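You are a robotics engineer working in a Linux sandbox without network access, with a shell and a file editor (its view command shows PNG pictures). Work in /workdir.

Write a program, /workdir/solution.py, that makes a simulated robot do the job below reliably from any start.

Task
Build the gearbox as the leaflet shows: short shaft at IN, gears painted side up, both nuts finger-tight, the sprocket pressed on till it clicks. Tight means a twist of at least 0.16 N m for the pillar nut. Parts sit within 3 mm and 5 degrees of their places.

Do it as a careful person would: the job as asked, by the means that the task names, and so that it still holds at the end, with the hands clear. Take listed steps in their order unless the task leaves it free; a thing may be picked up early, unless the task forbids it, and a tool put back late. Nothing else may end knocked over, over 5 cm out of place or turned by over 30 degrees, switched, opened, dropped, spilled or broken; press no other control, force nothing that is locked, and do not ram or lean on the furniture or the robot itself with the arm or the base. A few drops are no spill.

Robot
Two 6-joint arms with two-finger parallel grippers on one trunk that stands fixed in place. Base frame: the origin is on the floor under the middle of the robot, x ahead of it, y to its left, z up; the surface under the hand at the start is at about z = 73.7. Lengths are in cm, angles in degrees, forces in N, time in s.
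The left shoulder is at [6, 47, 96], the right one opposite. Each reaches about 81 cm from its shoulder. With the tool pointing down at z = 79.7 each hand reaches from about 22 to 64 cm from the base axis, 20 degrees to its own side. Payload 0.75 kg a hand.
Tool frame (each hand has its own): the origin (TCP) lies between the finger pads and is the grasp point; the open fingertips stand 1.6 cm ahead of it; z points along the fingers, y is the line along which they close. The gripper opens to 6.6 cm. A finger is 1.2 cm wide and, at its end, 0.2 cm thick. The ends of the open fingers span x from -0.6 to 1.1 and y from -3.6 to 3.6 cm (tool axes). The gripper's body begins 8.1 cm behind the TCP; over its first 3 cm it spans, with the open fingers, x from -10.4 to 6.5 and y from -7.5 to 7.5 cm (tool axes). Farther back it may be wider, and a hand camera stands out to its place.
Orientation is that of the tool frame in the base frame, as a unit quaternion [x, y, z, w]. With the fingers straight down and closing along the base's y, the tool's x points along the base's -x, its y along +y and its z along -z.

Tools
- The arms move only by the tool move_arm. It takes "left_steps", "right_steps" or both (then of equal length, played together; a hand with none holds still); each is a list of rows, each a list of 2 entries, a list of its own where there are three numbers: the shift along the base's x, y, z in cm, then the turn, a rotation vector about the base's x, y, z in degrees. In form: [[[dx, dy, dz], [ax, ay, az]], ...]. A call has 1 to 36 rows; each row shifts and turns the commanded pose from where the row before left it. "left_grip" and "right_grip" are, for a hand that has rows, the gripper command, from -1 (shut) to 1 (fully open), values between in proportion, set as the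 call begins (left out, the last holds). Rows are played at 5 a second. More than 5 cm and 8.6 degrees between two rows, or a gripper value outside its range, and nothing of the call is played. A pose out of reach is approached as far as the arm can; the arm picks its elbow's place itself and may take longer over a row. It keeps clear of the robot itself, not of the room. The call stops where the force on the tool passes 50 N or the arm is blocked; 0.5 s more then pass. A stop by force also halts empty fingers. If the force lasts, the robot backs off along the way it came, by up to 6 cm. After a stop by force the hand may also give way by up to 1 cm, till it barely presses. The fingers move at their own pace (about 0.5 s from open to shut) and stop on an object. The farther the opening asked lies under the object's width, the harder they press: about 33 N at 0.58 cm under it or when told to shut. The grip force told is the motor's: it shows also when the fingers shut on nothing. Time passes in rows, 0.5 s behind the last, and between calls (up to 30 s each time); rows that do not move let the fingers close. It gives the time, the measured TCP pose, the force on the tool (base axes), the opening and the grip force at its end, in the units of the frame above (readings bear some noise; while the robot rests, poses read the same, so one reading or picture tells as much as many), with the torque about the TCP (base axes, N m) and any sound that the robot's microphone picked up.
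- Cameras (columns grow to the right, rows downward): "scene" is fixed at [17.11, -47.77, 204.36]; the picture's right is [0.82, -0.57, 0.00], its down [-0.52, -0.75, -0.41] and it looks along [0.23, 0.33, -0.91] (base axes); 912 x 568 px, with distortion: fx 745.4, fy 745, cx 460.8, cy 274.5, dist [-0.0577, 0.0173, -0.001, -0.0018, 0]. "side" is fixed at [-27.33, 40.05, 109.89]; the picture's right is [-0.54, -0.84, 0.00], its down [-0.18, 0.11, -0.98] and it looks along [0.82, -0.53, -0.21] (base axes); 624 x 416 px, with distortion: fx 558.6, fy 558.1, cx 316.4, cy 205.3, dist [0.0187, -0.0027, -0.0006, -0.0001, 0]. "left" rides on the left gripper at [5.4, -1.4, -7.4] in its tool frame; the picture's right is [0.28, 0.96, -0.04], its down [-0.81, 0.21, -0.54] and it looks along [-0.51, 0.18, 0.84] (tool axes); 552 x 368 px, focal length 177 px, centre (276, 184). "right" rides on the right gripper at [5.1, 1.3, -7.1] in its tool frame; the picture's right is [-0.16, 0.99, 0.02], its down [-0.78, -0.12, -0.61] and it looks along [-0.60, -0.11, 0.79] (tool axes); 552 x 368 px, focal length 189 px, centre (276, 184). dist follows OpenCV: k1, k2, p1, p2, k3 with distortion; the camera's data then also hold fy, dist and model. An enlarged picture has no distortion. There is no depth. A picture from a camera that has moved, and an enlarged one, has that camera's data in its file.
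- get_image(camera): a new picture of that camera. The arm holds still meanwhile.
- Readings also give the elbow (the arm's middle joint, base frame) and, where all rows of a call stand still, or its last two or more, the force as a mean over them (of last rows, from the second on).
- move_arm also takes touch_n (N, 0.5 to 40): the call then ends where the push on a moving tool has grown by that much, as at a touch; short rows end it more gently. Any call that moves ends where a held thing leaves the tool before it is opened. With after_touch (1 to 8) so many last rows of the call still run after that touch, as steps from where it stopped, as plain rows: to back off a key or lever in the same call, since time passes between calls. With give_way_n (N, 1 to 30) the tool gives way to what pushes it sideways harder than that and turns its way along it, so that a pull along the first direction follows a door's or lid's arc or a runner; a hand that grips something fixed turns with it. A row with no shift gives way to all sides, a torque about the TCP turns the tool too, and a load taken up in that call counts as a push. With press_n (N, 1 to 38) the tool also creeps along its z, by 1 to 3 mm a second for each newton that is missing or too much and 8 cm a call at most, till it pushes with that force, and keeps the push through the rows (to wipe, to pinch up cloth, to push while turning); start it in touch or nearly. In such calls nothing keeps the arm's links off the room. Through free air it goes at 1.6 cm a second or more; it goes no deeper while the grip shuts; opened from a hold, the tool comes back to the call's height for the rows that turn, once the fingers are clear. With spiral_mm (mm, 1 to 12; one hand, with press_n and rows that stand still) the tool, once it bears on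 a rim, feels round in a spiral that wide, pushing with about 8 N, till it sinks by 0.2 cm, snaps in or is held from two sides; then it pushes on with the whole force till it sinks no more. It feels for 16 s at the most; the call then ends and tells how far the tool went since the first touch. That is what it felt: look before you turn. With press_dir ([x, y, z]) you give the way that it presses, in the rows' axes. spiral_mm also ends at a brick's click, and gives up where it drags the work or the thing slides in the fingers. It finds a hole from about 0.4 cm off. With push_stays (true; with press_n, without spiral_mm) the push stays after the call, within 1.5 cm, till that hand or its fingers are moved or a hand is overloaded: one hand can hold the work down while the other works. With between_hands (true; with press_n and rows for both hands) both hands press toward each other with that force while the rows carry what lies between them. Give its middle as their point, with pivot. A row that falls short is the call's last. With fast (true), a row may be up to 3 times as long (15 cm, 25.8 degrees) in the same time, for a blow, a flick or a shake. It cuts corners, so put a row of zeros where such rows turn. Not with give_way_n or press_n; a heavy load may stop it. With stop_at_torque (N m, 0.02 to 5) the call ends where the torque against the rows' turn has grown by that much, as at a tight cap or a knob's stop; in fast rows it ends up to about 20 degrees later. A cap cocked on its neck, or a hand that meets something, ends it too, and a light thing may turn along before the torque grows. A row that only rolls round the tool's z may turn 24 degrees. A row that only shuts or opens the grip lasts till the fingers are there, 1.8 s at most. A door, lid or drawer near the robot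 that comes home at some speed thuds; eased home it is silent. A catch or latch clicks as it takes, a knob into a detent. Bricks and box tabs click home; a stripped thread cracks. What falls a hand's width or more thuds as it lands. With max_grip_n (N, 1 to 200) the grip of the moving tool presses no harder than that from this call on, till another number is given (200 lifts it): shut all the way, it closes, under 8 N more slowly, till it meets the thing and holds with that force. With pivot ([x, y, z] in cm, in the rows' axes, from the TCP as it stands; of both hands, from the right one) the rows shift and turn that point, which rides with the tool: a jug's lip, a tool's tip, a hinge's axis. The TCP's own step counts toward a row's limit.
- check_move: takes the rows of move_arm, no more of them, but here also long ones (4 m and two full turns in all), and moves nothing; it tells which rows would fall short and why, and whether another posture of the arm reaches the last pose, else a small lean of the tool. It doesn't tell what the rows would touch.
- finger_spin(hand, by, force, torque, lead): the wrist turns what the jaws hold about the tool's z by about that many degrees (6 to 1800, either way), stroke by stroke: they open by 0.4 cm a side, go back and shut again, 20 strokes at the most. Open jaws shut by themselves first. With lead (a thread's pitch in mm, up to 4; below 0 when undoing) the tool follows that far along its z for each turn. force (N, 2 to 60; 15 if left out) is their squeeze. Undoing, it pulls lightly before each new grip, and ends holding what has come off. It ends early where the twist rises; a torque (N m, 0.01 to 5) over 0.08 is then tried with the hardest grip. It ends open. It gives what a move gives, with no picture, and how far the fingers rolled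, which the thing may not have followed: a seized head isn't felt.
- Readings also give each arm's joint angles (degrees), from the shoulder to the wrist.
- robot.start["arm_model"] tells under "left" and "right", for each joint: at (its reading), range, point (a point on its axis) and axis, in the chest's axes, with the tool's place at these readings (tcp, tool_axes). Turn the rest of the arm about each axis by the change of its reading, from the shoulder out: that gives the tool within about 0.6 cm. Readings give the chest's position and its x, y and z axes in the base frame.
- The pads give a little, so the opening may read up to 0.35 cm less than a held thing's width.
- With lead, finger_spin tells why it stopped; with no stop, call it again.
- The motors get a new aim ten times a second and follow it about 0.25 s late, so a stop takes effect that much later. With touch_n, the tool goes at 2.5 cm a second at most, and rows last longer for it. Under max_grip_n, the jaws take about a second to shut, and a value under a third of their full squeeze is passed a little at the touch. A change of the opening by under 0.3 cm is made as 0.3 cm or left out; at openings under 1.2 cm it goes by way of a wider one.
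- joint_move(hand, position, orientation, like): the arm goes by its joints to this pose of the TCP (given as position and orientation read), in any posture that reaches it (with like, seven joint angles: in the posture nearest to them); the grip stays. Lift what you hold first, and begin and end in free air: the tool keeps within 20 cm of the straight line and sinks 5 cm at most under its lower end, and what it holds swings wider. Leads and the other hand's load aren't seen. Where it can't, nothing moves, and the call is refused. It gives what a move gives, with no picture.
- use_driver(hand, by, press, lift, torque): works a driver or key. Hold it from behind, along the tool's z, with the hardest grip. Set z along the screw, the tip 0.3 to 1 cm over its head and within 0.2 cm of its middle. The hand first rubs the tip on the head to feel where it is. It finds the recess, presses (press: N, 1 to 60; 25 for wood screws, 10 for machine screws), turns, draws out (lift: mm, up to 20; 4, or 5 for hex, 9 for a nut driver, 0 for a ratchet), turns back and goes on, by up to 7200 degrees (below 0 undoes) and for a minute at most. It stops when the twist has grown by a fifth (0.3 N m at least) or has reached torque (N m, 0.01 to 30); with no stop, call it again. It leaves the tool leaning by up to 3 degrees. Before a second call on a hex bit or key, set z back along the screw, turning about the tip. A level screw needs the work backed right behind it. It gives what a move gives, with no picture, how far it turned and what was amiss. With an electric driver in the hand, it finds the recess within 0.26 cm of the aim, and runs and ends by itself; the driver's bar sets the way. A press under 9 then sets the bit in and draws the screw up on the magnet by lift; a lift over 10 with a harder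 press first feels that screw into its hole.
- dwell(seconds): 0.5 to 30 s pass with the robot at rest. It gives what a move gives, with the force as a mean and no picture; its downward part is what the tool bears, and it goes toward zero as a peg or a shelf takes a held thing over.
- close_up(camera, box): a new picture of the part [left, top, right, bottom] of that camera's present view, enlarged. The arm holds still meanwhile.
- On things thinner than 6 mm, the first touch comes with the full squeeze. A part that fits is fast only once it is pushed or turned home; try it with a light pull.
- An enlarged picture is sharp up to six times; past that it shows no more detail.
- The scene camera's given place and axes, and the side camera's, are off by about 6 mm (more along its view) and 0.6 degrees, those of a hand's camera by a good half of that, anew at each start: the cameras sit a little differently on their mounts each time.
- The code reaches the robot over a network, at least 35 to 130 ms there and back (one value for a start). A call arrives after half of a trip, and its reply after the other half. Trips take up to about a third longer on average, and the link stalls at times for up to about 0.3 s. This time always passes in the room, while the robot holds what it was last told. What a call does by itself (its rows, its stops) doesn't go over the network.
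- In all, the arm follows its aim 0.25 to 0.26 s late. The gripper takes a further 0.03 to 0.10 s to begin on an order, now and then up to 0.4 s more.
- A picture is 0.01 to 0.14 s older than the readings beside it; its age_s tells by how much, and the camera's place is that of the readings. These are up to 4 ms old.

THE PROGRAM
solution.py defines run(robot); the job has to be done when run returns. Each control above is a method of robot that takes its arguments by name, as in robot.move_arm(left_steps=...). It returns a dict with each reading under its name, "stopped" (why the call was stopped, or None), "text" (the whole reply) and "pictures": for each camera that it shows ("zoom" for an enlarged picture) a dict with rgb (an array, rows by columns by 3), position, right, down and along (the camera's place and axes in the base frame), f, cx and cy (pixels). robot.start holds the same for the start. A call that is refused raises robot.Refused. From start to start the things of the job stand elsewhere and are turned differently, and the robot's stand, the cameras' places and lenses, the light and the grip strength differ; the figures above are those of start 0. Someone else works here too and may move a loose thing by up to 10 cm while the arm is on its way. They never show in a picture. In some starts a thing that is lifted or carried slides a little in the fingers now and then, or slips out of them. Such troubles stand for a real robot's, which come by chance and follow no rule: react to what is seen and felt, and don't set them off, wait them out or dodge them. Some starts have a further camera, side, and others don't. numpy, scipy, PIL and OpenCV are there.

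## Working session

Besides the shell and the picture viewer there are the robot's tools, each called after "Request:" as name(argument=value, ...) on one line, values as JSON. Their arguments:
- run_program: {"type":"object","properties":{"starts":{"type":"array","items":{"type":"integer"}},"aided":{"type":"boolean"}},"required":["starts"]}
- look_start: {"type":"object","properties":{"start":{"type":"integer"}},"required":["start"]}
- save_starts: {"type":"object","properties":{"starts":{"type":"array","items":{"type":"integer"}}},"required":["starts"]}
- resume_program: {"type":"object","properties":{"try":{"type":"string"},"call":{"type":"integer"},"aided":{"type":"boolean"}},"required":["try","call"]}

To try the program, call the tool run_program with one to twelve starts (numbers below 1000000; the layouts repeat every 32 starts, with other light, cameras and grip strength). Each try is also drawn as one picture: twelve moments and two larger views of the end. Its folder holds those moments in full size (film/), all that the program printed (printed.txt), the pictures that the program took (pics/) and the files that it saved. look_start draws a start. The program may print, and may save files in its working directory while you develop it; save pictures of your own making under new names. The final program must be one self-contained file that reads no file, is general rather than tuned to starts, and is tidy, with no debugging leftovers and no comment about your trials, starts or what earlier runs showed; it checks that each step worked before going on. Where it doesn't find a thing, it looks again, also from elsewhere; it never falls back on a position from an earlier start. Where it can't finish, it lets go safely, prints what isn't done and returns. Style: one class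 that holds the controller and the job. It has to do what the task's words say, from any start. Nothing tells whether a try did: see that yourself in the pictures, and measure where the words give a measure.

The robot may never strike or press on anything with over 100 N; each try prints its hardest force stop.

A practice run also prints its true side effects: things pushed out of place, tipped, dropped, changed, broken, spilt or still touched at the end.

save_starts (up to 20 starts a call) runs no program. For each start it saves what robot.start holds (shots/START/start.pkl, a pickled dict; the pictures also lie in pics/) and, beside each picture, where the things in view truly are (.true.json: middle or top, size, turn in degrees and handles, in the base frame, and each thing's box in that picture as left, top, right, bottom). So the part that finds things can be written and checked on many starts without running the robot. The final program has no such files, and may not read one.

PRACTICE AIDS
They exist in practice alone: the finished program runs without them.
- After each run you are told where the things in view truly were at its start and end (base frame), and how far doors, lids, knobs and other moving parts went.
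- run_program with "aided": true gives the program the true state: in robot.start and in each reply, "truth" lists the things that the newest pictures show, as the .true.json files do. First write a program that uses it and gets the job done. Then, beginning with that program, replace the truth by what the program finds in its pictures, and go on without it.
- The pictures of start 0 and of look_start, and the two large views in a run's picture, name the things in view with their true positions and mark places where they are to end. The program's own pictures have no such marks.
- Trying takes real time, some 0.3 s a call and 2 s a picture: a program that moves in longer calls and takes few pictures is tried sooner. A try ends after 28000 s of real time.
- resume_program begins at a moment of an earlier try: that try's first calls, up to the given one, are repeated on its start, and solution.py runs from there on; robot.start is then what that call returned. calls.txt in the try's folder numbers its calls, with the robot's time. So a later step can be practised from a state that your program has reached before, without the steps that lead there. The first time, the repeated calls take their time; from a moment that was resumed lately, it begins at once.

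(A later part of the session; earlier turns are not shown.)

```bash
cd /workdir && cat src/60_hand* src/70_job* src/99_tail*
```

```text
    # ------------------------------------------------------------------ handling

    def grasp_for(self, part, plan, height=0.0):
        """The planned grasp, moved to where the part was last seen and some way up from there."""
        grasps = self.grasps(variant(part, nip=plan.nip), plan.lean)
        return min((part.frame @ raised(grasp, height) for grasp, _ in grasps),
                   key=lambda tool: length(turn_of(tool @ inverse(plan.grasp))))

    def pinch(self, arm, part, grasp):
        """Comes down on a part from just above it and shuts the fingers."""
        self.settle_at(arm, pose(2.3 * part.frame[:3, 2]) @ grasp, 0.2, 0.5)
        self.slide_to(arm, grasp, 0.5, free=False)
        if self.miss(arm, grasp)[2] > 0.65:
            raise Setback(f"the fingers don't get down beside the {part.name}")
        self.settle_at(arm, grasp, 0.15, 0.1)
        self.settle_at(arm, grasp, 0.3, 0.3, tries=3)
        self.note("at grasp", self.miss(arm, grasp), arm.bias)
        self.set_grip(arm, 0)
        self.note("gripped", self.opening(arm), "%.2f" % (part.width * self.scale))
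        if abs(self.opening(arm) - part.width * self.scale + 0.15) > 0.35:
            raise Setback(f"the fingers missed the {part.name}")
        arm.held, part.stage = part, "held"
        arm.hold = inverse(self.tool(arm)) @ part.frame
        arm.hold[1, 3] -= carry(arm.hold, part.nip * self.scale)[1]

    def take(self, part, plan):
        """Picks a part up.  A tool that leans backward has its camera underneath, so it looks from above first."""
        arm, sighted = plan.arm, plan.lean > 0
        part.misses.append((arm.hand, plan.lean))
        self.misleading += [part.frame] * (part.roll > 0)
        if sighted:
            self.reach_for(arm, self.aloft(arm, plan.grasp), grip=6.6)
        else:
            self.peer(part.frame[:3, 3], 14, [arm])
        self.spot(arm, part, 2.0)
        self.refine(part, plan)
        if np.abs(self.joints_for(arm, self.aloft(arm, plan.grasp)) - self.angles(arm)).max() > 25:
            self.reach_for(arm, self.aloft(arm, plan.grasp))
        self.slide_to(arm, self.grasp_for(part, plan, 2.6), 1.5, grip=part.width * self.scale + plan.slack)
        if sighted:
            self.spot(arm, part, 0.6)
        self.pinch(arm, part, self.grasp_for(part, plan))
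        part.misses.pop()
        self.slide_to(arm, self.grasp_for(part, plan, 3), 0.5, free=False)
        if sighted and not part.roll:
            self.look_at_held(arm)
        self.slide_to(arm, self.aloft(arm, self.tool(arm)), 1.5)
        if plan.roll:
            assume(part, part.guises[0], plan.end)
            arm.hold = inverse(leaning(part.nip * self.scale, 0, plan.lean + plan.roll))
        elif part.roll > 0:
            arm.hold = inverse(leaning(plan.nip * self.scale, 90, plan.lean))

    def look_at_held(self, arm):
        self.look(arm, carry(self.tool(arm) @ arm.hold, UP * arm.held.height), self.size_of(arm.held) + 1.5)

    @staticmethod
    def tool_for(arm, frame, toward):
        """The tool's pose that stands the held part at a frame, turned about its axis to suit a heading."""
        spin, period = wrap(toward - heading((frame @ inverse(arm.hold))[:3, 0])), arm.held.period
        return frame @ about_z(period * round(spin / period) if period >= 180 else spin) @ inverse(arm.hold)

    def shortfall(self, arm, tool):
        """How much higher the held part is than it would be at a pose of the tool."""
        return self.miss(arm, tool, arm.hold[:3, 3])[2]

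    def thread_on(self, arm, lean):
        """Lines the held part up over its seat and starts it; gives the tool's pose with the part seated."""
        part = arm.held
        entry = self.entry_height(part)
        depth = min(1.0, entry - 0.4)
        toward = heading(self.best_grasp(arm, part, self.seat_of(part), lean, UP * (entry + 1.3), 0.6)[1][:3, 0])
        seated = self.tool_for(arm, self.seat_of(part), toward)
        self.reach_for(arm, self.aloft(arm, seated))
        self.slide_to(arm, raised(seated, entry + 1.2))
        self.look_at_held(arm)
        for nudge in ((0, 0), (0, 0), (0.22, 0), (-0.22, 0), (0, 0.22), (0, -0.22)):
            self.slide_to(arm, raised(self.tool_for(arm, self.seat_of(part), toward), entry + 0.45), 0.3)
            self.look_at_held(arm)
            seated = pose(turn([0, 0, toward]) @ (*nudge, 0)) @ self.tool_for(arm, self.seat_of(part), toward)
            self.settle_at(arm, raised(seated, entry + 0.3), 0.1, 0.25, arm.hold[:3, 3], 4)
            self.note("lined", self.miss(arm, raised(seated, entry), arm.hold[:3, 3]), turn_of(self.tool(arm) @ inverse(seated)))
            self.slide_to(arm, raised(seated, entry - depth), 0.25, free=False)
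            if self.shortfall(arm, raised(seated, entry)) > -0.4:
                self.note("stuck", self.miss(arm, raised(seated, entry), arm.hold[:3, 3]))
                self.bear(arm, seated, 3, 0.15)
            self.note("entered", self.miss(arm, raised(seated, entry), arm.hold[:3, 3]), self.truly(part, self.tool(arm) @ arm.hold))
            if self.shortfall(arm, raised(seated, entry)) < (-0.15 if part.shape in PUSH_FITS else -0.33):
                return seated
            self.slide_to(arm, raised(seated, entry + 1.0), 0.5, free=False)
            if self.shortfall(arm, raised(seated, entry)) < 0.15:
                return seated
        raise Setback(f"the {part.name} won't start")

    def bear(self, arm, seated, push, wiggle=0.0):
        """Changes the downward push on the held part, sinking a little and circling if asked to."""
        tool = raised(seated, max(self.shortfall(arm, seated), 0))
        shares = np.linspace(0, 1, 10 if wiggle else 4)
        shifts = [turn([0, 0, 450 * share])[:, 0] * wiggle * (share < 1) - UP * 0.3 * share * (push > 0)
                  for share in shares]
        self.play(arm, [self.joints_for(arm, pose(shift) @ tool) for shift in shifts], free=False, push=push)

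    def press_home(self, arm, part, seated, pushes, wiggle=0.0):
        """Pushes a part toward its seat, only as hard as it takes."""
        for push in pushes:
            home = self.shortfall(arm, seated) < (0.8 if part.shape == "nut" else 0.12)
            force = length(self.state[arm.hand + "_contact_force"])
            if (self.clicked if part.shape == "sprocket" else home) or force > 43:
                break
            self.bear(arm, seated, push, wiggle)
            self.note("push", push, self.miss(arm, seated, arm.hold[:3, 3]), self.state[arm.hand + "_contact_force"], self.opening(arm), self.truly(part, self.tool(arm) @ arm.hold))
        if arm.push:
            self.bear(arm, seated, 0)
        self.note("down", self.miss(arm, seated, arm.hold[:3, 3]))

    def lower(self, arm, seated):
        """Takes the held part down to its seat and lets go of it."""
        part = arm.held
        if part.shape in PUSH_FITS:
            self.press_home(arm, part, seated, (4, 6, 8, 10))
        else:
            self.slide_to(arm, seated, 0.5, free=False)
            self.press_home(arm, part, seated, (2, 4, 5), 0.15)
        self.let_go(arm, self.seat_of(part), "fitted")

    def let_go(self, arm, frame, stage):
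        part = arm.held
        self.set_grip(arm, self.opening(arm) + 0.8)
        arm.held, part.frame, part.stage = None, frame, stage
        self.withdraw(arm)

    def withdraw(self, arm):
        """Draws the hand straight up until it is clear of the gearbox."""
        tool = self.tool(arm)
        rise = self.aloft(arm, tool)[2, 3] - tool[2, 3]
        stops = [self.hover(arm, tool, height) for height in rise * np.linspace(0, 1, int(rise) + 3)[1:] ** 1.5]
        self.play(arm, [self.joints_for(arm, stop) for stop in stops], free=False)

    def set_down(self, arm, spot):
        """Puts the held part on the table."""
        lean = heading([-arm.hold[2, 2], arm.hold[0, 2]])
        tool = self.tool_for(arm, spot, heading(self.best_grasp(arm, arm.held, spot, lean, LIFT, 0.6)[1][:3, 0]))
        self.reach_for(arm, self.aloft(arm, tool))
        self.slide_to(arm, raised(tool, 2.6), 1.5)
        self.settle_at(arm, raised(tool, 2.6), 0.15, 0.5, tries=3)
        self.slide_to(arm, raised(tool, -0.2), 0.3, free=False)
        self.let_go(arm, spot, "loose")

    def relay(self, part, rolling=False):
        """Moves a part to a place from which a hand can take it to its seat; tells whether that was possible."""
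        plans = [Record(cost=np.inf)]
        for spot in self.free_spots(part)[:36:3]:
            if plans[-1].cost > (AWKWARD if rolling else 1000):
                plan = self.choose(part, part.frame, raised(spot, part.drop * rolling), relay=not rolling)
                if plan.cost < np.inf and self.plan_for(upright(part) if part.roll < 0 else part, spot).cost < AWKWARD:
                    plans.append(plan)
        plan = min(plans, key=lambda plan: plan.cost)
        if plan.cost < np.inf:
            self.note("relay", part.name, plan.arm.hand, plan.lean, plan.roll, "%.1f" % plan.cost, plan.end[:3, 3])
            self.take(part, plan)
            self.set_down(plan.arm, plan.end)
            part.frame = raised(plan.end, self.housing[2, 3] - plan.end[2, 3])
        return plan.cost < np.inf

    def shove(self, part, plan, stroke):
        """Pushes a part on by a short stroke.  Behind a round part the pusher swings from side to side as far as
        there is room, so that the part can't slip past it."""
        arm, start = plan.arm, self.behind(part, plan.way)
        cost, tool = self.best_grasp(arm, plan.pusher, start, plan.lean, stroke * plan.way, 0.6)
        if cost > plan.cost + HOPELESS:
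            raise Setback(f"the {part.name} can't be pushed on")
        self.reach_for(arm, self.aloft(arm, tool), grip=0)
        if arm.held:
            self.look_at_held(arm)
            tool = self.tool_for(arm, start, heading(tool[:3, 0]))
        self.slide_to(arm, raised(tool, 2), 1.5)
        self.settle_at(arm, raised(tool, 2), 0.15, 0.4)
        self.slide_to(arm, tool, 0.3, free=False)
        self.note("raking", self.miss(arm, tool), cost)
        spoke = (part.frame - start)[:3, 3] * [1, 1, 0] - RUN_UP * plan.way
        for sway in (55, 40, 25, 12) if part.period < 180 else (0,):
            shifts = [advance * plan.way + spoke - turn([0, 0, sway * np.sin(7 * advance)]) @ spoke
                      for advance in np.arange(0, RUN_UP + stroke, 0.05 if sway else 0.2)]
            if distance_to(self.obstacles(part), start[:3, 3] + shifts).min() > 0.55:
                break
        shifts += [shifts[-1] - back * plan.way for back in (0.3, 0.6)]
        self.play(arm, [self.joints_for(arm, pose(shift) @ tool) for shift in shifts], free=False)
        self.note("raked", self.miss(arm, pose(shifts[-1]) @ tool))
        part.frame = pose(stroke * plan.way) @ part.frame
        self.withdraw(arm)

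    def rake(self, part, *rods):
        """Pushes a part out of a tight place, with a look after each stroke; tells whether that was possible."""
        self.spot(self.peer(part.frame[:3, 3], 14), part, 2.0)
        plan, origin = self.plan_raking(part, rods), part.frame[:3, 3]
        if plan.cost > 4 * HOPELESS:
            return False
        self.note("rake", part.name, plan.arm.hand, plan.lean, plan.pusher.name, plan.way, plan.distance, plan.cost, part.frame[:3, 3])
        if plan.pusher.stage == "fitted":
            plan.pusher.socket = plan.pusher.frame
            self.take(plan.pusher, plan)
        try:
            for _ in range(int(plan.distance / 1.5) + 2):
                rest = plan.distance - (part.frame[:3, 3] - origin) @ plan.way
                if rest > 0.5:
                    self.shove(part, plan, min(rest, 2.5))
                    self.spot(self.peer(part.frame[:3, 3], 14, [plan.arm]), part, 3.0, part.guises)
        finally:
            if plan.arm.held:
                self.withdraw(plan.arm)
                self.lower(plan.arm, self.thread_on(plan.arm, plan.lean))
                self.persist(self.install, plan.pusher)
        return True

    def tighten(self, nut):
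        """Runs a nut down stroke by stroke.  It is tight once its corners force the shut fingers apart, which takes
        a twist of more than the grip force times the width of a flat."""
        plan = self.plan_strokes(nut)
        arm, gap = plan.arm, (inverse(self.seat_of(nut)) @ nut.frame)[2, 3]
        self.note("strokes", arm.hand, plan.lean, plan.span, gap)

        def stance(angle, height):
            return leaning(carry(self.seat_of(nut), UP * (0.65 + max(height, 0))), plan.first - angle, plan.lean)

        def swing(start, end, height, **options):
            angles = np.linspace(start, end, int(abs(end - start) / 7.5) + 2)[1:]
            tools = [stance(angle, height - LEAD * max(angle - start, 0)) for angle in angles]
            return self.play(arm, [self.joints_for(arm, tool) for tool in tools], **options)

        self.reach_for(arm, self.aloft(arm, stance(0, gap)), grip=3.4)
        self.look(arm, nut.frame[:3, 3], 6)
        self.slide_to(arm, stance(0, gap + 1.3))
        angle = 0.0
        for _ in range(int(3000 / plan.span) + 1):
            self.slide_to(arm, stance(angle, gap), 0.4)
            self.settle_at(arm, stance(angle, gap), 0.2, 0.15, tries=2)
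            self.settle_at(arm, stance(angle, gap), 0.3, 0.3)
            self.set_grip(arm, 0)
            self.note("stroke", "%.2f" % gap, self.miss(arm, stance(angle, gap)), self.opening(arm), self.truly(nut, self.seat_of(nut)))
            if not 0.95 < self.opening(arm) < 1.6:
                raise Setback("the fingers missed the nut")
            flats, trials, proofs = np.inf, 0, 0
            while angle < plan.span - 1 or trials and angle < plan.span + 17:
                flats, end = min(flats, self.opening(arm)), angle + 8 if trials else plan.span
                stopped = swing(angle, end, gap, free=False, **({} if trials else {"stop_at_torque": 0.13}))
                if stopped:
                    end = np.clip(wrap(plan.first - heading(self.tool(arm)[:3, 0]) - 150) + 150, angle, end)
                angle, gap, spread = end, gap - LEAD * (end - angle), self.opening(arm) - flats
                self.note("swung", "%.0f" % angle, stopped, self.miss(arm, stance(angle, gap)), self.opening(arm), self.state[arm.hand + "_wrist_torque"][2], self.state[arm.hand + "_grip_force"], self.truly(nut, self.seat_of(nut)))
                proofs += spread > 0.025 and self.state[arm.hand + "_wrist_torque"][2] > 1.7 * TIGHT
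                if spread > 0.075 or proofs > 1:
                    twist = self.state[arm.hand + "_grip_force"] * 0.0075 * self.scale
                    self.set_grip(arm, 3.4)
                    self.withdraw(arm)
                    return twist
                trials = 3 if stopped or spread > 0.035 and not trials else max(trials - 1, 0)
            self.set_grip(arm, 3.4)
            swing(angle, angle - plan.span, gap + 0.3)
            angle -= plan.span
        raise Setback("the nut doesn't get tight")

    # ------------------------------------------------------------------ the job

    def inspect(self, part):
        """Looks at a part's seat from above; gives how far over it the part stands, or None."""
        seat = self.seat_of(part)
        arm = self.busy
        if arm is None or length((self.camera(arm) - seat)[:2, 3]) > 5:
            arm = self.peer(carry(self.housing, part.seat * [1, 1, 0]), 14)
        else:
            self.set_grip(arm, 6.6)
        height = self.height_over_seat(arm, part)
        if height is not None:
            part.frame, part.stage = raised(self.seat_of(part), max(height, 0)), "fitted"
        return height

    def twins_of(self, part):
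        """The loose parts of a part's kind whose places are known."""
        return [twin for twin in self.parts
                if twin.name == part.name and twin.stage == "loose" and twin.frame is not None]

    def handiest(self, part):
        """Plans how to fetch a loose part, which trades places with its twin if that is the handier one."""
        twins = self.twins_of(part)
        if not twins:
            self.misleading = []
            raise Setback(f"the {part.name} is nowhere to be seen")
        for twin in twins if part.name in self.upset else ():
            if twin.roll or twin.shape != "shaft":
                self.spot(self.peer(twin.frame[:3, 3], 14), twin, 3.0, twin.guises)
            else:
                self.spot_in_socket(self.peer(twin.socket[:3, 3], 15), twin)
        plan, twin = min(((self.plan_for(variant(twin, seat=part.seat), twin.frame), twin) for twin in twins),
                         key=lambda option: option[0].cost)
        own, other = variant(part, seat=twin.seat), variant(twin, seat=part.seat)
        vars(twin).update(vars(own))
        vars(part).update(vars(other))
        return plan

    def bring(self, part):
        """Takes a loose part to its seat, or to a better place on the table first."""
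        plan = self.handiest(part)
        if part.roll < 0 and self.relay(part, rolling=True):
            return
        stuck = len(part.misses) > 2 or plan.cost > HOPELESS and self.hardship(part, part.frame) >= HOPELESS
        if part.roll or part.shape != "shaft":
            if stuck and self.rake(part):
                part.misses.clear()
                return
            if plan.cost > AWKWARD and self.relay(part):
                return
        if plan.cost == np.inf:
            raise Setback(f"the {part.name} is out of reach")
        self.note("=====", part.name, plan.arm.hand, plan.lean, "%.1f" % plan.cost)
        self.take(part, plan)
        self.clicked = False
        self.lower(plan.arm, self.thread_on(plan.arm, plan.lean + plan.roll))

    def reseat(self, part):
        """Grips a part that stands too high on its seat and presses it down."""
        plan = self.choose(part, part.frame, part.frame)
        if plan.cost == np.inf:
            raise Setback(f"the {part.name} is stuck out of reach")
        arm = plan.arm
        self.reach_for(arm, self.aloft(arm, plan.grasp), grip=part.width * self.scale + 1.2)
        self.pinch(arm, part, plan.grasp)
        part.frame = (self.free_spots(part) or [part.frame])[0]
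        self.lower(arm, self.tool_for(arm, self.seat_of(part), heading(plan.grasp[:3, 0])))

    def tamp(self, part):
        """Presses a push fit home with the fingertips, one on each side of the shaft."""
        straddle = variant(part, width=1.7, nip=UP * (part.height + 0.4))
        plan = self.choose(straddle, part.frame, part.frame)
        if plan.cost == np.inf:
            raise Setback(f"the {part.name} is stuck out of reach")
        arm = plan.arm
        self.reach_for(arm, self.aloft(arm, plan.grasp), grip=6.6)
        self.look(arm, part.frame[:3, 3], 6)
        touching = pose(carry(part.frame, UP * part.height * self.scale) - carry(plan.grasp, HEEL)) @ plan.grasp
        arm.hold = inverse(touching) @ part.frame
        self.slide_to(arm, raised(touching, 2.4), grip=straddle.width * self.scale)
        self.settle_at(arm, raised(touching, 2.4), 0.15, 0.4)
        self.slide_to(arm, touching, 0.3, free=False)
        self.press_home(arm, part, self.seat_of(part) @ inverse(arm.hold), range(7, 32, 3))
        self.withdraw(arm)

    def secure(self, part):
        """Checks that a part is on its seat and makes it fast; tells whether it is done."""
        height = self.inspect(part)
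        if height is None:
            part.frame, part.stage = None, "loose"
            raise Setback(f"the {part.name} is not on its seat")
        if part.shape == "nut":
            twist, height = self.tighten(part), self.inspect(part)
            return twist >= TIGHT and height is not None and height < 0.22
        if height < 0.2 and (self.clicked or part.shape != "sprocket"):
            return True
        if part.shape in ("bearing", "sprocket"):
            self.tamp(part)
        else:
            self.reseat(part)
        return False

    def make_safe(self):
        """Puts down what the working hand holds and draws the hand clear."""
        arm = self.busy
        if arm is None:
            return
        if arm.held and self.opening(arm) < 0.5:
            arm.held.frame, arm.held.stage, arm.held = None, "loose", None
        if not arm.held and self.state[arm.hand + "_grip_force"] > 3:
            self.set_grip(arm, self.opening(arm) + 0.8)
        self.withdraw(arm)
        if arm.held:
            self.set_down(arm, arm.held.frame)

    def recover(self, parts):
        """Finds out how things stand after a setback.  A part that was lost from sight may be on its seat."""
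        self.make_safe()
        for part in parts:
            self.upset.add(part.name)
            if part.frame is None:
                assume(part, part.guises[0], None)
                self.inspect(part)
            if part.stage == "loose":
                self.survey(self.scan())

    def persist(self, step, *parts, tries=14):
        """Repeats a step until it tells that it is done, and recovers from setbacks in between."""
        trouble = None
        for _ in range(tries):
            try:
                if trouble:
                    self.recover(parts)
                    trouble = None
                if step(*parts):
                    return
            except self.mishaps as mishap:
                trouble = mishap
                self.note("SETBACK", mishap, None if isinstance(mishap, Setback) else __import__("traceback").format_exc())
        raise Setback(trouble or "a part won't go home")

    def install(self, part):
        """Takes a part one step further; tells whether it is done."""
        if part.stage == "loose":
            self.bring(part)
        return part.stage == "fitted" and self.secure(part)

    def prepare(self):
        """Finds the housing, calibrates the arms on it, and finds the parts."""
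        self.find_housing()
        views = self.scan()
        self.before, self.fixtures = self.latest, []
        self.able = [arm for arm in self.arms[::-1]
                     if length(self.housing[:3, 3] - arm.shoulder) < 92 and self.calibrate(arm)]
        if not self.able:
            raise Setback("the hand cameras don't find the housing")
        self.align_scene(views)
        for beside in (0, -60):
            self.find_leaflet(views[0], beside)
        self.find_holder(views)
        self.survey(views)
        return True

    def bring_forward(self, part, rod):
        """Moves a part or its twin if it is shut in, or will be as the gearbox grows; tells whether nothing more can
        be done.  The rod, which it may borrow, is fitted anew if it has slipped."""
        if rod.stage == "loose":
            self.persist(self.install, rod)
        part.misses.append(None)
        for twin in self.twins_of(part) if part.misses.count(None) < 7 else ():
            now, later = (self.hardship(twin, twin.frame, foreseen) for foreseen in (False, True))
            if now >= HOPELESS and self.rake(twin, rod):
                return False
            if later >= min(now + 4, HOPELESS):
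                self.relay(twin)
        part.misses.clear()
        return True

    def stand_clear(self):
        self.make_safe()
        if self.busy:
            self.travel(self.busy, WAITING)
        return True

    def build(self):
        todo = list(self.parts)
        try:
            self.persist(self.prepare, tries=3)
            while todo:
                self.persist(self.install, todo[0])
                done = todo.pop(0)
                for part in todo if done.name == "long shaft" else ():
                    self.persist(self.bring_forward, part, done)
        except Setback as setback:
            print(f"Stopped, as {setback}. Not done: {', '.join(part.name for part in todo)}.")
        try:
            self.persist(self.stand_clear, tries=3)
        except Setback as setback:
            print(f"The hand could not be drawn clear, as {setback}.")


def run(robot):
    GearboxBuilder(robot).build()
```

```bash
cd /workdir && cat src/45_sight* src/47_survey*
```

```text
    # ------------------------------------------------------------------ hand cameras

    def solids(self, skip=None, stages=("loose", "fitted")):
        """The housing and the parts at rest, in the base frame."""
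        groups = [set_up(HOUSING_SOLIDS, self.housing, self.scale)]
        groups += [set_up(part.solids, part.frame, self.scale) for part in self.parts
                   if part.stage in stages and part.frame is not None
                   and (skip is None or part.guises is not skip.guises)]
        return np.vstack(groups)

    def model_of(self, edges, own=(), frame=None, others=()):
        """The edge model of a thing at true size, less what it or the other solids hide."""
        def model(eye):
            rows = in_sight(edges(eye / self.scale), eye / self.scale, own) * ([self.scale] * 3 + [1] * 6)
            return in_sight(rows, eye, set_up(others, inverse(frame), 1)) if len(others) else rows
        return model

    def camera(self, arm):
        return self.tool(arm) @ arm.mount

    def snap(self, arm, place=None, radius=3.0):
        """A picture of the hand camera, enlarged around a place if one is given."""
        if place is None:
            arm.lens = view_of(self.call("get_image", camera=arm.hand)["pictures"][arm.hand])
            return arm.lens
        point = carry(inverse(self.camera(arm)), place)
        size = np.array(arm.lens.masked.shape[::-1])
        half = size * np.clip(arm.lens.focal[1] * radius * length(point) / point[2] ** 2 / size[1], 1 / 12, 1 / 2)
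        middle = np.clip(project(arm.lens, point), half, size - half)
        box = [int(edge) for edge in np.r_[middle - half, middle + half]]
        return view_of(self.call("close_up", camera=arm.hand, box=box)["pictures"]["zoom"])

    def views_of(self, arm, place, radius):
        """A wide and an enlarged picture, without what the fingers hide."""
        views = [self.snap(arm), self.snap(arm, place, radius)]
        frame, opening = inverse(arm.mount), self.opening(arm)
        for sign in (1, -1):
            for points in ([finger_corners(opening, sign, back) for back in (0, 6)], finger_root(opening, sign)):
                views = [masking(view, carry(frame, points), length(carry(frame, NIP)) - 1.1) for view in views]
        return views

    def measure_mount(self, arm):
        """Finds where the camera truly sits on the hand, from the outline of the open fingers."""
        self.snap(arm)
        view = self.snap(arm, carry(self.tool(arm), UP), 3.6)
        rows, prior = finger_edges(self.opening(arm)), inverse(arm.mount)
        shifts = [np.zeros(3), *(0.4 * np.eye(3)), *(-0.4 * np.eye(3))]
        fit = max((fit_edges([view], lambda eye: rows, pose(shift) @ prior, [0.3] * 6, (30, 20, 12, 8, 5, 3, 2), prior)
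                   for shift in shifts), key=lambda fit: fit.support)
        self.note("mount", arm.hand, fit.support, (fit.frame @ arm.mount)[:3, 3])
        if fit.support > 0.75:
            arm.mount = inverse(fit.frame)
        return fit.support > 0.75

    def sight_housing(self, arm, views, rough=False):
        """Matches the housing in the pictures and refines the housing's pose, its scale and the arm's errors."""
        model = self.model_of(housing_edges, (), self.housing, self.solids(stages=("fitted",)))
        guess = inverse(self.camera(arm)) @ self.housing
        if rough:
            guess = self.search(views[:1], model, guess, 2.7, 3.5, 12.5, 0.2, np.arange(-9, 10, 1.5))[0].frame
        fit = fit_edges(views[:1], model, guess, [1, 1, 1, 4, 4, 4], (8, 6, 4, 3) if rough else (5, 4, 3))
        fit = fit_edges(views, model, fit.frame, [1, 1, 1, 4, 4, 4], (3, 2))
        self.note("housing", arm.hand, "%.2f" % fit.support, fit.count, (inverse(guess) @ fit.frame)[:3, 3], turn_of(inverse(guess) @ fit.frame))
        if fit.count > 200 and fit.support <= 0.6 and not rough:
            return self.sight_housing(arm, views, rough=True)
        return fit.count > 70 and fit.support > 0.6 and self.learn(arm, fit)

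    def learn(self, arm, fit):
        """One step of a Kalman filter over the housing's pose, the kit's scale and the joints' errors."""
        motors = self.motors(arm)
        loads = self.loads(arm, motors)
        own = slice(5, 17) if arm.side > 0 else slice(17, 29)

        def mismatch(change, wobble=np.zeros(6)):
            errors = arm.errors + change[own]
            tool = self.forward(arm, motors + errors[:6] + errors[6:] * loads) @ pose(wobble[:3], turn(wobble[3:]))
            expected = inverse(tool @ arm.mount) @ pose(change[:3]) @ self.housing @ about_z(change[3])
            expected[:3, 3] /= 1 + change[4] / self.scale
            gap = inverse(fit.frame) @ expected
            return np.r_[gap[:3, 3], turn_of(gap)]

        change = np.zeros(len(self.doubt))
        for _ in range(2):
            gap = mismatch(change)
            slopes = np.array([mismatch(change + nudge) - gap for nudge in 1e-4 * np.eye(len(change))]).T / 1e-4
            shake = np.array([mismatch(change, wobble) - gap for wobble in np.diag([0.025] * 3 + [0.1] * 3)]).T
            expected = slopes @ self.doubt @ slopes.T + shake @ shake.T + 4 * fit.spread
            gain = self.doubt @ slopes.T @ np.linalg.inv(expected)
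            gap -= slopes @ change
            change = -gain @ gap
        self.note("learn", "%.1f" % (gap @ np.linalg.solve(expected, gap)), self.housing[:3, 3], "%.4f" % self.scale)
        if gap @ np.linalg.solve(expected, gap) > 150:
            return False
        self.doubt = self.doubt - gain @ expected @ gain.T
        self.doubt[own, own] += np.diag([0.0001] * 3 + [0.0004] * 3 + [0] * 6)
        self.housing = pose(change[:3]) @ self.housing @ about_z(change[3])
        self.scale += change[4]
        for each, errors in zip(self.arms, change[5:].reshape(2, -1)):
            each.errors = each.errors + errors
        return True

    @staticmethod
    def search(views, model, frame, level, reach, size, step, yaws=(0,)):
        """Slides a model over the plane that it stands on."""
        return matches(plan_of(views, frame @ pose(UP * level), reach + size, step), model, level, reach, yaws)

    def colour_of(self, views, part, frame):
        """The colour of a part's upper face, if it stands at a pose in the camera's frame."""
        points = carry(frame, circle(*part.face)[:, :3] * self.scale)
        colours = np.vstack([sample(view.image, project(view, points))[visible(view, points)] for view in views])
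        return np.median(colours, 0) if len(colours) else np.zeros(3)

    def judge(self, views, part, found):
        """Marks down the matches of a part that have another colour."""
        for match in found:
            match.score *= 1 if paint_of(self.colour_of(views, part, match.frame)) == part.paint else 0.45
        return sorted(found, key=lambda match: -match.score)

    def calibrate(self, arm):
        """Looks at the housing from several postures to learn the arm's errors."""
        outward = heading(self.housing[:3, 3] - arm.shoulder)
        mounted, sightings = False, 0
        for toward, lean, x, y, z in ((-35, 30, -6, 6, 16), (-75, 35, -9, 3, 20), (-25, 25, 2, 8, 15),
                                      (-30, 40, -5, -6, 15), (30, 30, -2, 0, 15), (70, 35, -8, 8, 18),
                                      (-50, 30, -4, 10, 17), (-20, 35, -8, 0, 17), (-60, 25, 0, 4, 16)):
            place = carry(self.housing, [x, arm.side * y, 0])
            tool = self.hover(arm, leaning(place, outward + arm.side * toward, lean), z)
            if sightings >= 6 or self.awkwardness(arm, tool) == np.inf:
                continue
            self.reach_for(arm, tool, grip=6.6)
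            mounted = mounted or self.measure_mount(arm)
            if mounted:
                sightings += self.sight_housing(arm, self.views_of(arm, carry(self.housing, UP * 3), 10), rough=True)
        return sightings >= 3

    def look(self, arm, place, radius):
        """Takes pictures of a place, and refreshes the held part's pose and the calibration with them."""
        views = free = self.views_of(arm, place, radius)
        if arm.held:
            self.check_hold(arm, views)
            free = [masking(view, carry(inverse(arm.mount) @ arm.hold, self.outline(arm.held))) for view in views]
        self.sight_housing(arm, free)
        return views

    def spot(self, arm, part, reach, guises=()):
        """Finds a part within some reach of where it is thought to be; given its guises, also how it rests."""
        views = self.look(arm, carry(part.frame, UP * part.height * self.scale), self.size_of(part) + reach + 0.3)
        others, sightings = np.vstack([self.solids(part), *self.fixtures]), []
        for guise in guises or [part]:
            model = self.model_of(guise.edges, guise.solids, part.frame, others)
            yaws = np.arange(-6, 7, 2) if guise.period >= 180 and not guises else self.yaws_of(guise)
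            found = self.search(views, model, inverse(self.camera(arm)) @ part.frame, guise.height * self.scale,
                                reach, self.size_of(guise) + 1, 0.05, yaws)
            best = self.judge(views, guise, found)[0]
            freedom = [1, 1, 0.01 if guise.roll > 0 and reach > 1 else 0.3, 0.001, 0.001, 5]
            fit = fit_edges(views[1:], model, best.frame, freedom, (5, 4, 3, 2))
            self.note("spot", part.name, guise.roll, "%.2f %.2f" % (best.score, fit.support), fit.count, (self.camera(arm) @ fit.frame)[:3, 3], (self.camera(arm) @ fit.frame - part.frame)[:3, 3])
            if best.score > 0.4 and fit.support > guise.proof:
                sightings.append((best.score + fit.support, guise, self.camera(arm) @ fit.frame))
        if not sightings:
            self.misleading.append(part.frame)
            raise Setback(f"the {part.name} is not where it was")
        assume(part, *max(sightings, key=lambda sighting: sighting[0])[1:])

    def spot_in_socket(self, arm, shaft):
        """Finds how a shaft that has slipped stands in its socket, in whose mouth it may have jammed at a slant."""
        views = self.look(arm, carry(shaft.socket, UP * 7), 6.5)
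        socket, model = inverse(self.camera(arm)) @ shaft.socket, self.model_of(shaft.edges, shaft.solids)
        guesses = [socket] + [socket @ pose(UP * 2.1, turn(slant)) @ pose(-UP * 0.65)
                              for slant in np.mgrid[-40:41:5, -40:41:5, :1].reshape(3, -1).T if length(slant) < 42]
        fit = max((fit_edges(views[1:], model, guess, [0.15, 0.15, 0.4, 3, 3, 0.001], (12, 8, 5, 3, 2))
                   for guess in guesses), key=lambda fit: fit.support * fit.count)
        self.note("in socket", fit.support, fit.count, turn_of(inverse(socket) @ fit.frame), (inverse(socket) @ fit.frame)[:3, 3])
        if fit.support < shaft.proof + 0.1:
            self.misleading.append(shaft.socket)
            raise Setback(f"the {shaft.name} is not in its socket")
        if length(turn_of(inverse(socket) @ fit.frame)) > 4:
            shaft.frame = self.camera(arm) @ fit.frame

    def check_hold(self, arm, views):
        """Measures how the held part sits; it counts as tilted in the fingers only where that fits clearly better."""
        part, local = arm.held, pose(-NIP) @ arm.hold
        edges = self.model_of(part.edges, part.solids)
        prior = inverse(arm.mount) @ pose(NIP)

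        def refit(freedom, start=np.eye(4)):
            return fit_edges(views, lambda eye: moved(edges(carry(inverse(local), eye)), local), prior @ start, freedom,
                             (14, 10, 7, 4, 3, 2), prior)

        fit = firm = refit([0.2, 0.1, 0.2, 0.3, 0.3, 1.5] if part.shape != "plate" else [0.3, 0.1, 0.3, 0.25, 2, 0.25])
        starts = [np.eye(4)]
        if firm.support < 0.7:
            starts += [pose(shift) for shift in np.array([[1, 0, 0], [-1, 0, 0], [0, 0, 1], [0, 0, -1]]) * 0.5]
            starts += [about_y(angle) for angle in (-20, -8, 8, 20)]
        loose = max((refit([0.6, 0.15, 0.6, 3, 12, 4], start) for start in starts), key=lambda fit: fit.support)
        if loose.support > firm.support + 0.08:
            fit = loose
        arm.hold = arm.mount @ fit.frame @ local
        self.note("hold", "%.2f %.2f" % (firm.support, loose.support), fit.count, (inverse(prior) @ fit.frame)[:3, 3], turn_of(inverse(prior) @ fit.frame), turn_of(inverse(prior) @ loose.frame), self.truly(part, self.tool(arm) @ arm.hold))
        if fit.support < 0.8 * part.proof or self.opening(arm) < part.width * self.scale - 0.55:
            raise Setback(f"the {part.name} has slipped")

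    def height_over_seat(self, arm, part):
        """How far over its seat a part stands, as the hand camera sees it; None if it isn't there."""
        seat, entry = self.seat_of(part), self.entry_height(part)
        views = self.look(arm, carry(seat, UP * part.height * self.scale), self.size_of(part) + 1.2)
        fits = []
        for height in np.arange(0, entry + 0.3, 0.5):
            model = self.model_of(part.edges, part.solids, raised(seat, height), self.solids(part))
            frame = inverse(self.camera(arm)) @ raised(seat, height)
            yaws = np.arange(0, part.period if part.shape == "sprocket" else 1, 4)
            level, size = part.height * self.scale, self.size_of(part)
            guess = self.search(views, model, frame, level, 0.3, size + 1, 0.05, yaws)[0].frame
            fits.append(fit_edges(views[1:], model, guess, [0.1, 0.1, 0.4, 0.3, 0.3, 2], (6, 4, 3, 2)))
            if fits[-1].support > 0.85:
                break
        fit = max(fits, key=lambda fit: fit.support)
        offset = (inverse(seat) @ self.camera(arm) @ fit.frame)[:3, 3]
        self.note("seen", part.name, "%.2f" % fit.support, fit.count, offset, self.truly(part, self.camera(arm) @ fit.frame))
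        return offset[2] if fit.support > part.proof and length(offset[:2]) < 0.35 else None

    def note(self, *things):
        pass

    def truly(self, *things):
        pass

    # ------------------------------------------------------------------ survey of the table

    def overview(self):
        """Parks the arms and takes a scene picture."""
        for arm in sorted(self.arms, key=lambda arm: arm is not self.busy):
            if np.abs(self.angles(arm) - PARKED).max() > 10:
                self.travel(arm, PARKED)
        self.busy = None
        return view_of(self.call("get_image", camera="scene")["pictures"]["scene"])

    def scan(self):
        """A scene picture, and enlarged ones of the table around the housing."""
        whole = self.latest = self.overview()
        size = np.array(whole.masked.shape[::-1])
        table = np.mgrid[-30:30, -50:44, :1].reshape(3, -1).T
        pixels = project(whole, carry(inverse(whole.frame) @ self.housing, table))
        corners = [size * index * 2 // 9 for index in np.ndindex(4, 4)]
        boxes = [np.r_[corner, corner + size // 3].tolist() for corner in corners
                 if (np.abs(pixels - corner - size / 6) < size / 7).all(1).any()]
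        return [whole] + [view_of(self.call("close_up", camera="scene", box=box)["pictures"]["zoom"]) for box in boxes]

    def peer(self, place, height, arms=None):
        """Brings a hand camera high over a place, with the fingers behind it; gives the arm."""
        options = []
        for arm in arms or self.able:
            balls = gripper_balls(6.6, arm.mount[:3, 3]) + [0, 0, 0, 1]
            for toward in range(0, 360, 10):
                tool = leaning(place - (7 if arm.held else 3) * about_z(toward)[:3, 0], toward, 32)
                tool = self.aloft(arm, tool) if arm.held else self.hover(arm, tool, height)
                away = length((carry(tool, NIP) - place)[:2])
                options.append((self.rate(arm, [tool], balls, self.obstacles()) + 0.2 * away, arm, tool))
        cost, arm, tool = min(options, key=lambda option: option[0])
        if cost == np.inf:
            raise Setback("no hand camera gets over the place")
        self.reach_for(arm, tool, grip=None if arm.held else 6.6)
        return arm

    def tour(self, places, radius):
        """Yields a hand camera's pictures of places around the housing, each with the housing's pose in its frame."""
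        for place in carry(self.housing, places):
            try:
                arm = self.peer(place, 17)
            except self.mishaps:
                continue
            yield self.look(arm, place + 3 * UP, radius), inverse(self.camera(arm)) @ self.housing

    def find_housing(self):
        """Looks for the housing with the scene camera, and failing that with each hand's camera."""
        model = self.model_of(housing_edges, HOUSING_SOLIDS)
        for arm in (None, *self.arms):
            if arm:
                self.reach_for(arm, leaning(carry(BENCH, (-8, 16 * arm.side, 28)), -60 * arm.side, 35), grip=6.6)
            view = self.snap(arm) if arm else self.overview()
            table = inverse(view.frame) @ BENCH
            best = max((self.search([view], model, table @ pose((x, y, 0)), 2.7, 12, 12.5, 0.3, range(-48, 49, 4))[0]
                        for x in (-10, 14) for y in range(-48, 49, 24)), key=lambda match: match.score)
            self.note("scene housing", "%.2f" % best.score, (view.frame @ best.frame)[:3, 3])
            if best.score > 0.34:
                self.housing, self.doubt = view.frame @ best.frame, FIRST_DOUBT
                return
        raise Setback("the housing is nowhere to be seen")

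    def align_scene(self, views):
        """Ties the scene camera to the housing, once the housing's pose and scale are measured."""
        model = self.model_of(housing_edges, HOUSING_SOLIDS)
        guess = self.search(views, model, inverse(views[0].frame) @ self.housing, 2.7, 5, 12.5, 0.15, (-1, 0, 1))[0]
        fit = fit_edges(views, model, guess.frame, [1, 1, 0.1, 0.05, 0.05, 2], (5, 4, 3))
        self.note("scene", guess.score, fit.support)
        self.scene = fit.frame

    def holder_matches(self, views, frame):
        model = self.model_of(holder_edges, HOLDER_SOLIDS)
        found = [self.search(views, model, frame @ pose((0, y, 0)), 2.5, 14, 6, 0.12, (-3, 0, 3)) for y in (-22, 22)]
        return sorted(sum(found, []), key=lambda match: -match.score)

    def find_shafts(self, views, frame):
        """Finds the holder, and tells its shafts apart by their heights and by the short one being the darker."""
        best = self.holder_matches(views, frame)[0]
        model = self.model_of(holder_edges, HOLDER_SOLIDS)
        fit = fit_edges(views, model, best.frame, [1, 1, 0.2, 0.001, 0.001, 3], (4, 3, 2))
        sockets = [fit.frame @ pose(np.multiply(socket, self.scale)) for socket in SOCKETS]

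        def likeness(order):
            shapes = [self.search(views, self.model_of(shaft.edges, shaft.solids), socket, shaft.height * self.scale,
                                  0.25, 5, 0.06)[0].score for shaft, socket in zip(self.parts, order)]
            dark, light = (self.colour_of(views, shaft, socket).sum() for shaft, socket in zip(self.parts, order))
            self.note("holder", best.score, fit.support, shapes, dark, light)
            return sum(shapes) + 0.5 * (light - dark) / (light + dark + 1)

        if best.score > 0.4 and fit.support > 0.55:
            self.fixtures.append(set_up(HOLDER_SOLIDS, self.housing @ inverse(frame) @ fit.frame, self.scale))
            for shaft, socket in zip(self.parts, max(sockets, sockets[::-1], key=likeness)):
                shaft.frame = shaft.socket = self.housing @ inverse(frame) @ socket
        else:
            self.note("no holder", best.score, fit.support)

    def find_holder(self, views):
        """Has a hand camera look at the likeliest places of the holder, then at the rest of the table."""
        likely = [(inverse(self.scene) @ match.frame)[:3, 3] for match in self.holder_matches(views, self.scene)[:2]]
        for views, frame in self.tour(likely + LOOKOUTS, 8):
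            self.find_shafts(views, frame)
            if self.parts[0].frame is not None:
                return
        raise Setback("the shafts are nowhere to be seen")

    def find_leaflet(self, view, beside):
        """A leaflet's foot is the long line at the back of the table at which the picture turns brightest."""
        feet = []
        for yaw in range(-30, 31, 2):
            plan = plan_of([view], self.scene @ pose((15, beside, 0)) @ about_z(yaw), (12, 40), 0.3)
            white = plan.image.min(-1)
            rise = (np.clip(white[3:] - white[:-3], 0, 60) - 25) * (plan.seen[3:] & plan.seen[:-3])
            rise = ndimage.uniform_filter1d(rise, 136, axis=1, mode="constant")
            feet.append((rise.max(), plan.frame @ pose(plan.grid[1:-2].reshape(-1, 3)[rise.argmax()])))
        rise, foot = max(feet, key=lambda foot: foot[0])
        self.note("leaflet", rise, carry(inverse(self.scene) @ foot, [[0, 20.5, 0], [0, -20.5, 0]])[:, :2].round().tolist())
        if rise > 4:
            self.fixtures.append(set_up(LEAFLET_SOLIDS, self.housing @ inverse(self.scene) @ foot, 1))

    def find_clutter(self, views):
        """Marks the places where the picture has corners that no known thing accounts for."""
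        plan = plan_of(views, self.scene @ pose((-3, -12, 0)), (19, 38), 0.2)
        tensor = ndimage.gaussian_filter(np.einsum("aijc,bijc->ijab", plan.slopes, plan.slopes), (2, 2, 0, 0))
        busy = ndimage.maximum_filter(np.linalg.eigvalsh(tensor)[..., 0] > 30, 3)[::5, ::5]
        camera = self.housing @ inverse(self.scene)
        known = np.vstack([self.solids(), *self.fixtures]) + solid(0, 0, 1.3, -1, 0.8)
        places = in_sight(carry(camera @ plan.frame, plan.grid[::5, ::5][busy]), camera[:3, 3], known)
        self.clutter = np.array([solid(x, y, 0.4, z, z + 3) for x, y, z in places]).reshape(-1, 8)

    def doubts(self, frame):
        """How often a part was sought at a place in vain."""
        return sum(length((frame - place)[:2, 3]) < 1.5 for place in self.misleading)

    def novelty(self, guise, frame):
        """The share of a part's place where the scene picture has changed since the start."""
        pixels = project(self.before, carry(self.scene @ inverse(self.housing) @ frame, self.outline(guise)))
        then, now = (sample(view.image, pixels) / view.image[::8, ::8].mean() for view in (self.before, self.latest))
        return np.mean(length(now - then) > 0.14)

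    def sightings_of(self, views, frame, guises):
        """Likely places of some kinds of part on the table; `frame` is the housing's pose in the camera's frame."""
        sightings = []
        for x, y in np.mgrid[-24:25:16, -44:37:16].reshape(2, -1).T:
            tile = frame @ pose((x, y, 1.2))
            fine, coarse = plan_of(views, tile, 11, 0.08), plan_of(views, tile, 17, 0.2)
            for guise in guises if fine.seen.any() else ():
                found = matches(coarse if self.size_of(guise) > 4 else fine, self.model_of(guise.edges, guise.solids),
                                1.2, 8, self.yaws_of(guise))
                for match in self.judge(views, guise, [match for match in found if match.score > 0.4]):
                    place = self.housing @ inverse(frame) @ match.frame
                    score = match.score * 0.75 ** self.doubts(place)
                    score *= min(1, 1.4 * self.novelty(guise, place)) if guise.roll > 0 else 1
                    if score > guise.hint:
                        sightings.append(Record(score=score, guise=guise, frame=place))
        return sorted(sightings, key=lambda sighting: 0.15 * bool(sighting.guise.roll) - sighting.score)

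    def find_parts(self, views, frame, wanted):
        """Gives the wanted parts their places.  Only one that has met with a setback may have fallen over."""
        guises = {(guise.name, guise.roll): guise for part in wanted for guise in part.guises
                  if (guise.name in self.upset if guise.roll else guise.shape != "shaft")}
        for sighting in self.sightings_of(views, frame, guises.values()):
            guise, place = sighting.guise, sighting.frame
            part = next((part for part in wanted if part.name == guise.name and part.frame is None), None)
            fixtures = self.fixtures if sighting.score < 0.85 else []
            room = outside(np.vstack([self.solids()[1:], *fixtures]), place[:3, 3])[0].min()
            if part and room > 0.6:
                assume(part, guise, place)
                self.note("found", part.name, part.roll, "%.2f" % sighting.score, self.truly(part, place))

    def survey(self, views):
        """Finds all loose parts in the scene pictures, and those that don't show there with the hand cameras."""
        loose = [part for part in self.parts if part.stage == "loose"]
        for part in loose:
            assume(part, part.guises[0], None if part.socket is None or self.doubts(part.socket) else part.socket)
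        self.find_parts(views, self.scene, loose)
        self.find_clutter(views)
        tour = self.tour(LOOKOUTS, 12)
        while any(part.frame is None for part in loose) and (sight := next(tour, None)):
            self.find_parts(*sight, [part for part in loose if part.frame is None])
        for part in loose:
            part.frame = part.socket if part.frame is None else part.frame
```

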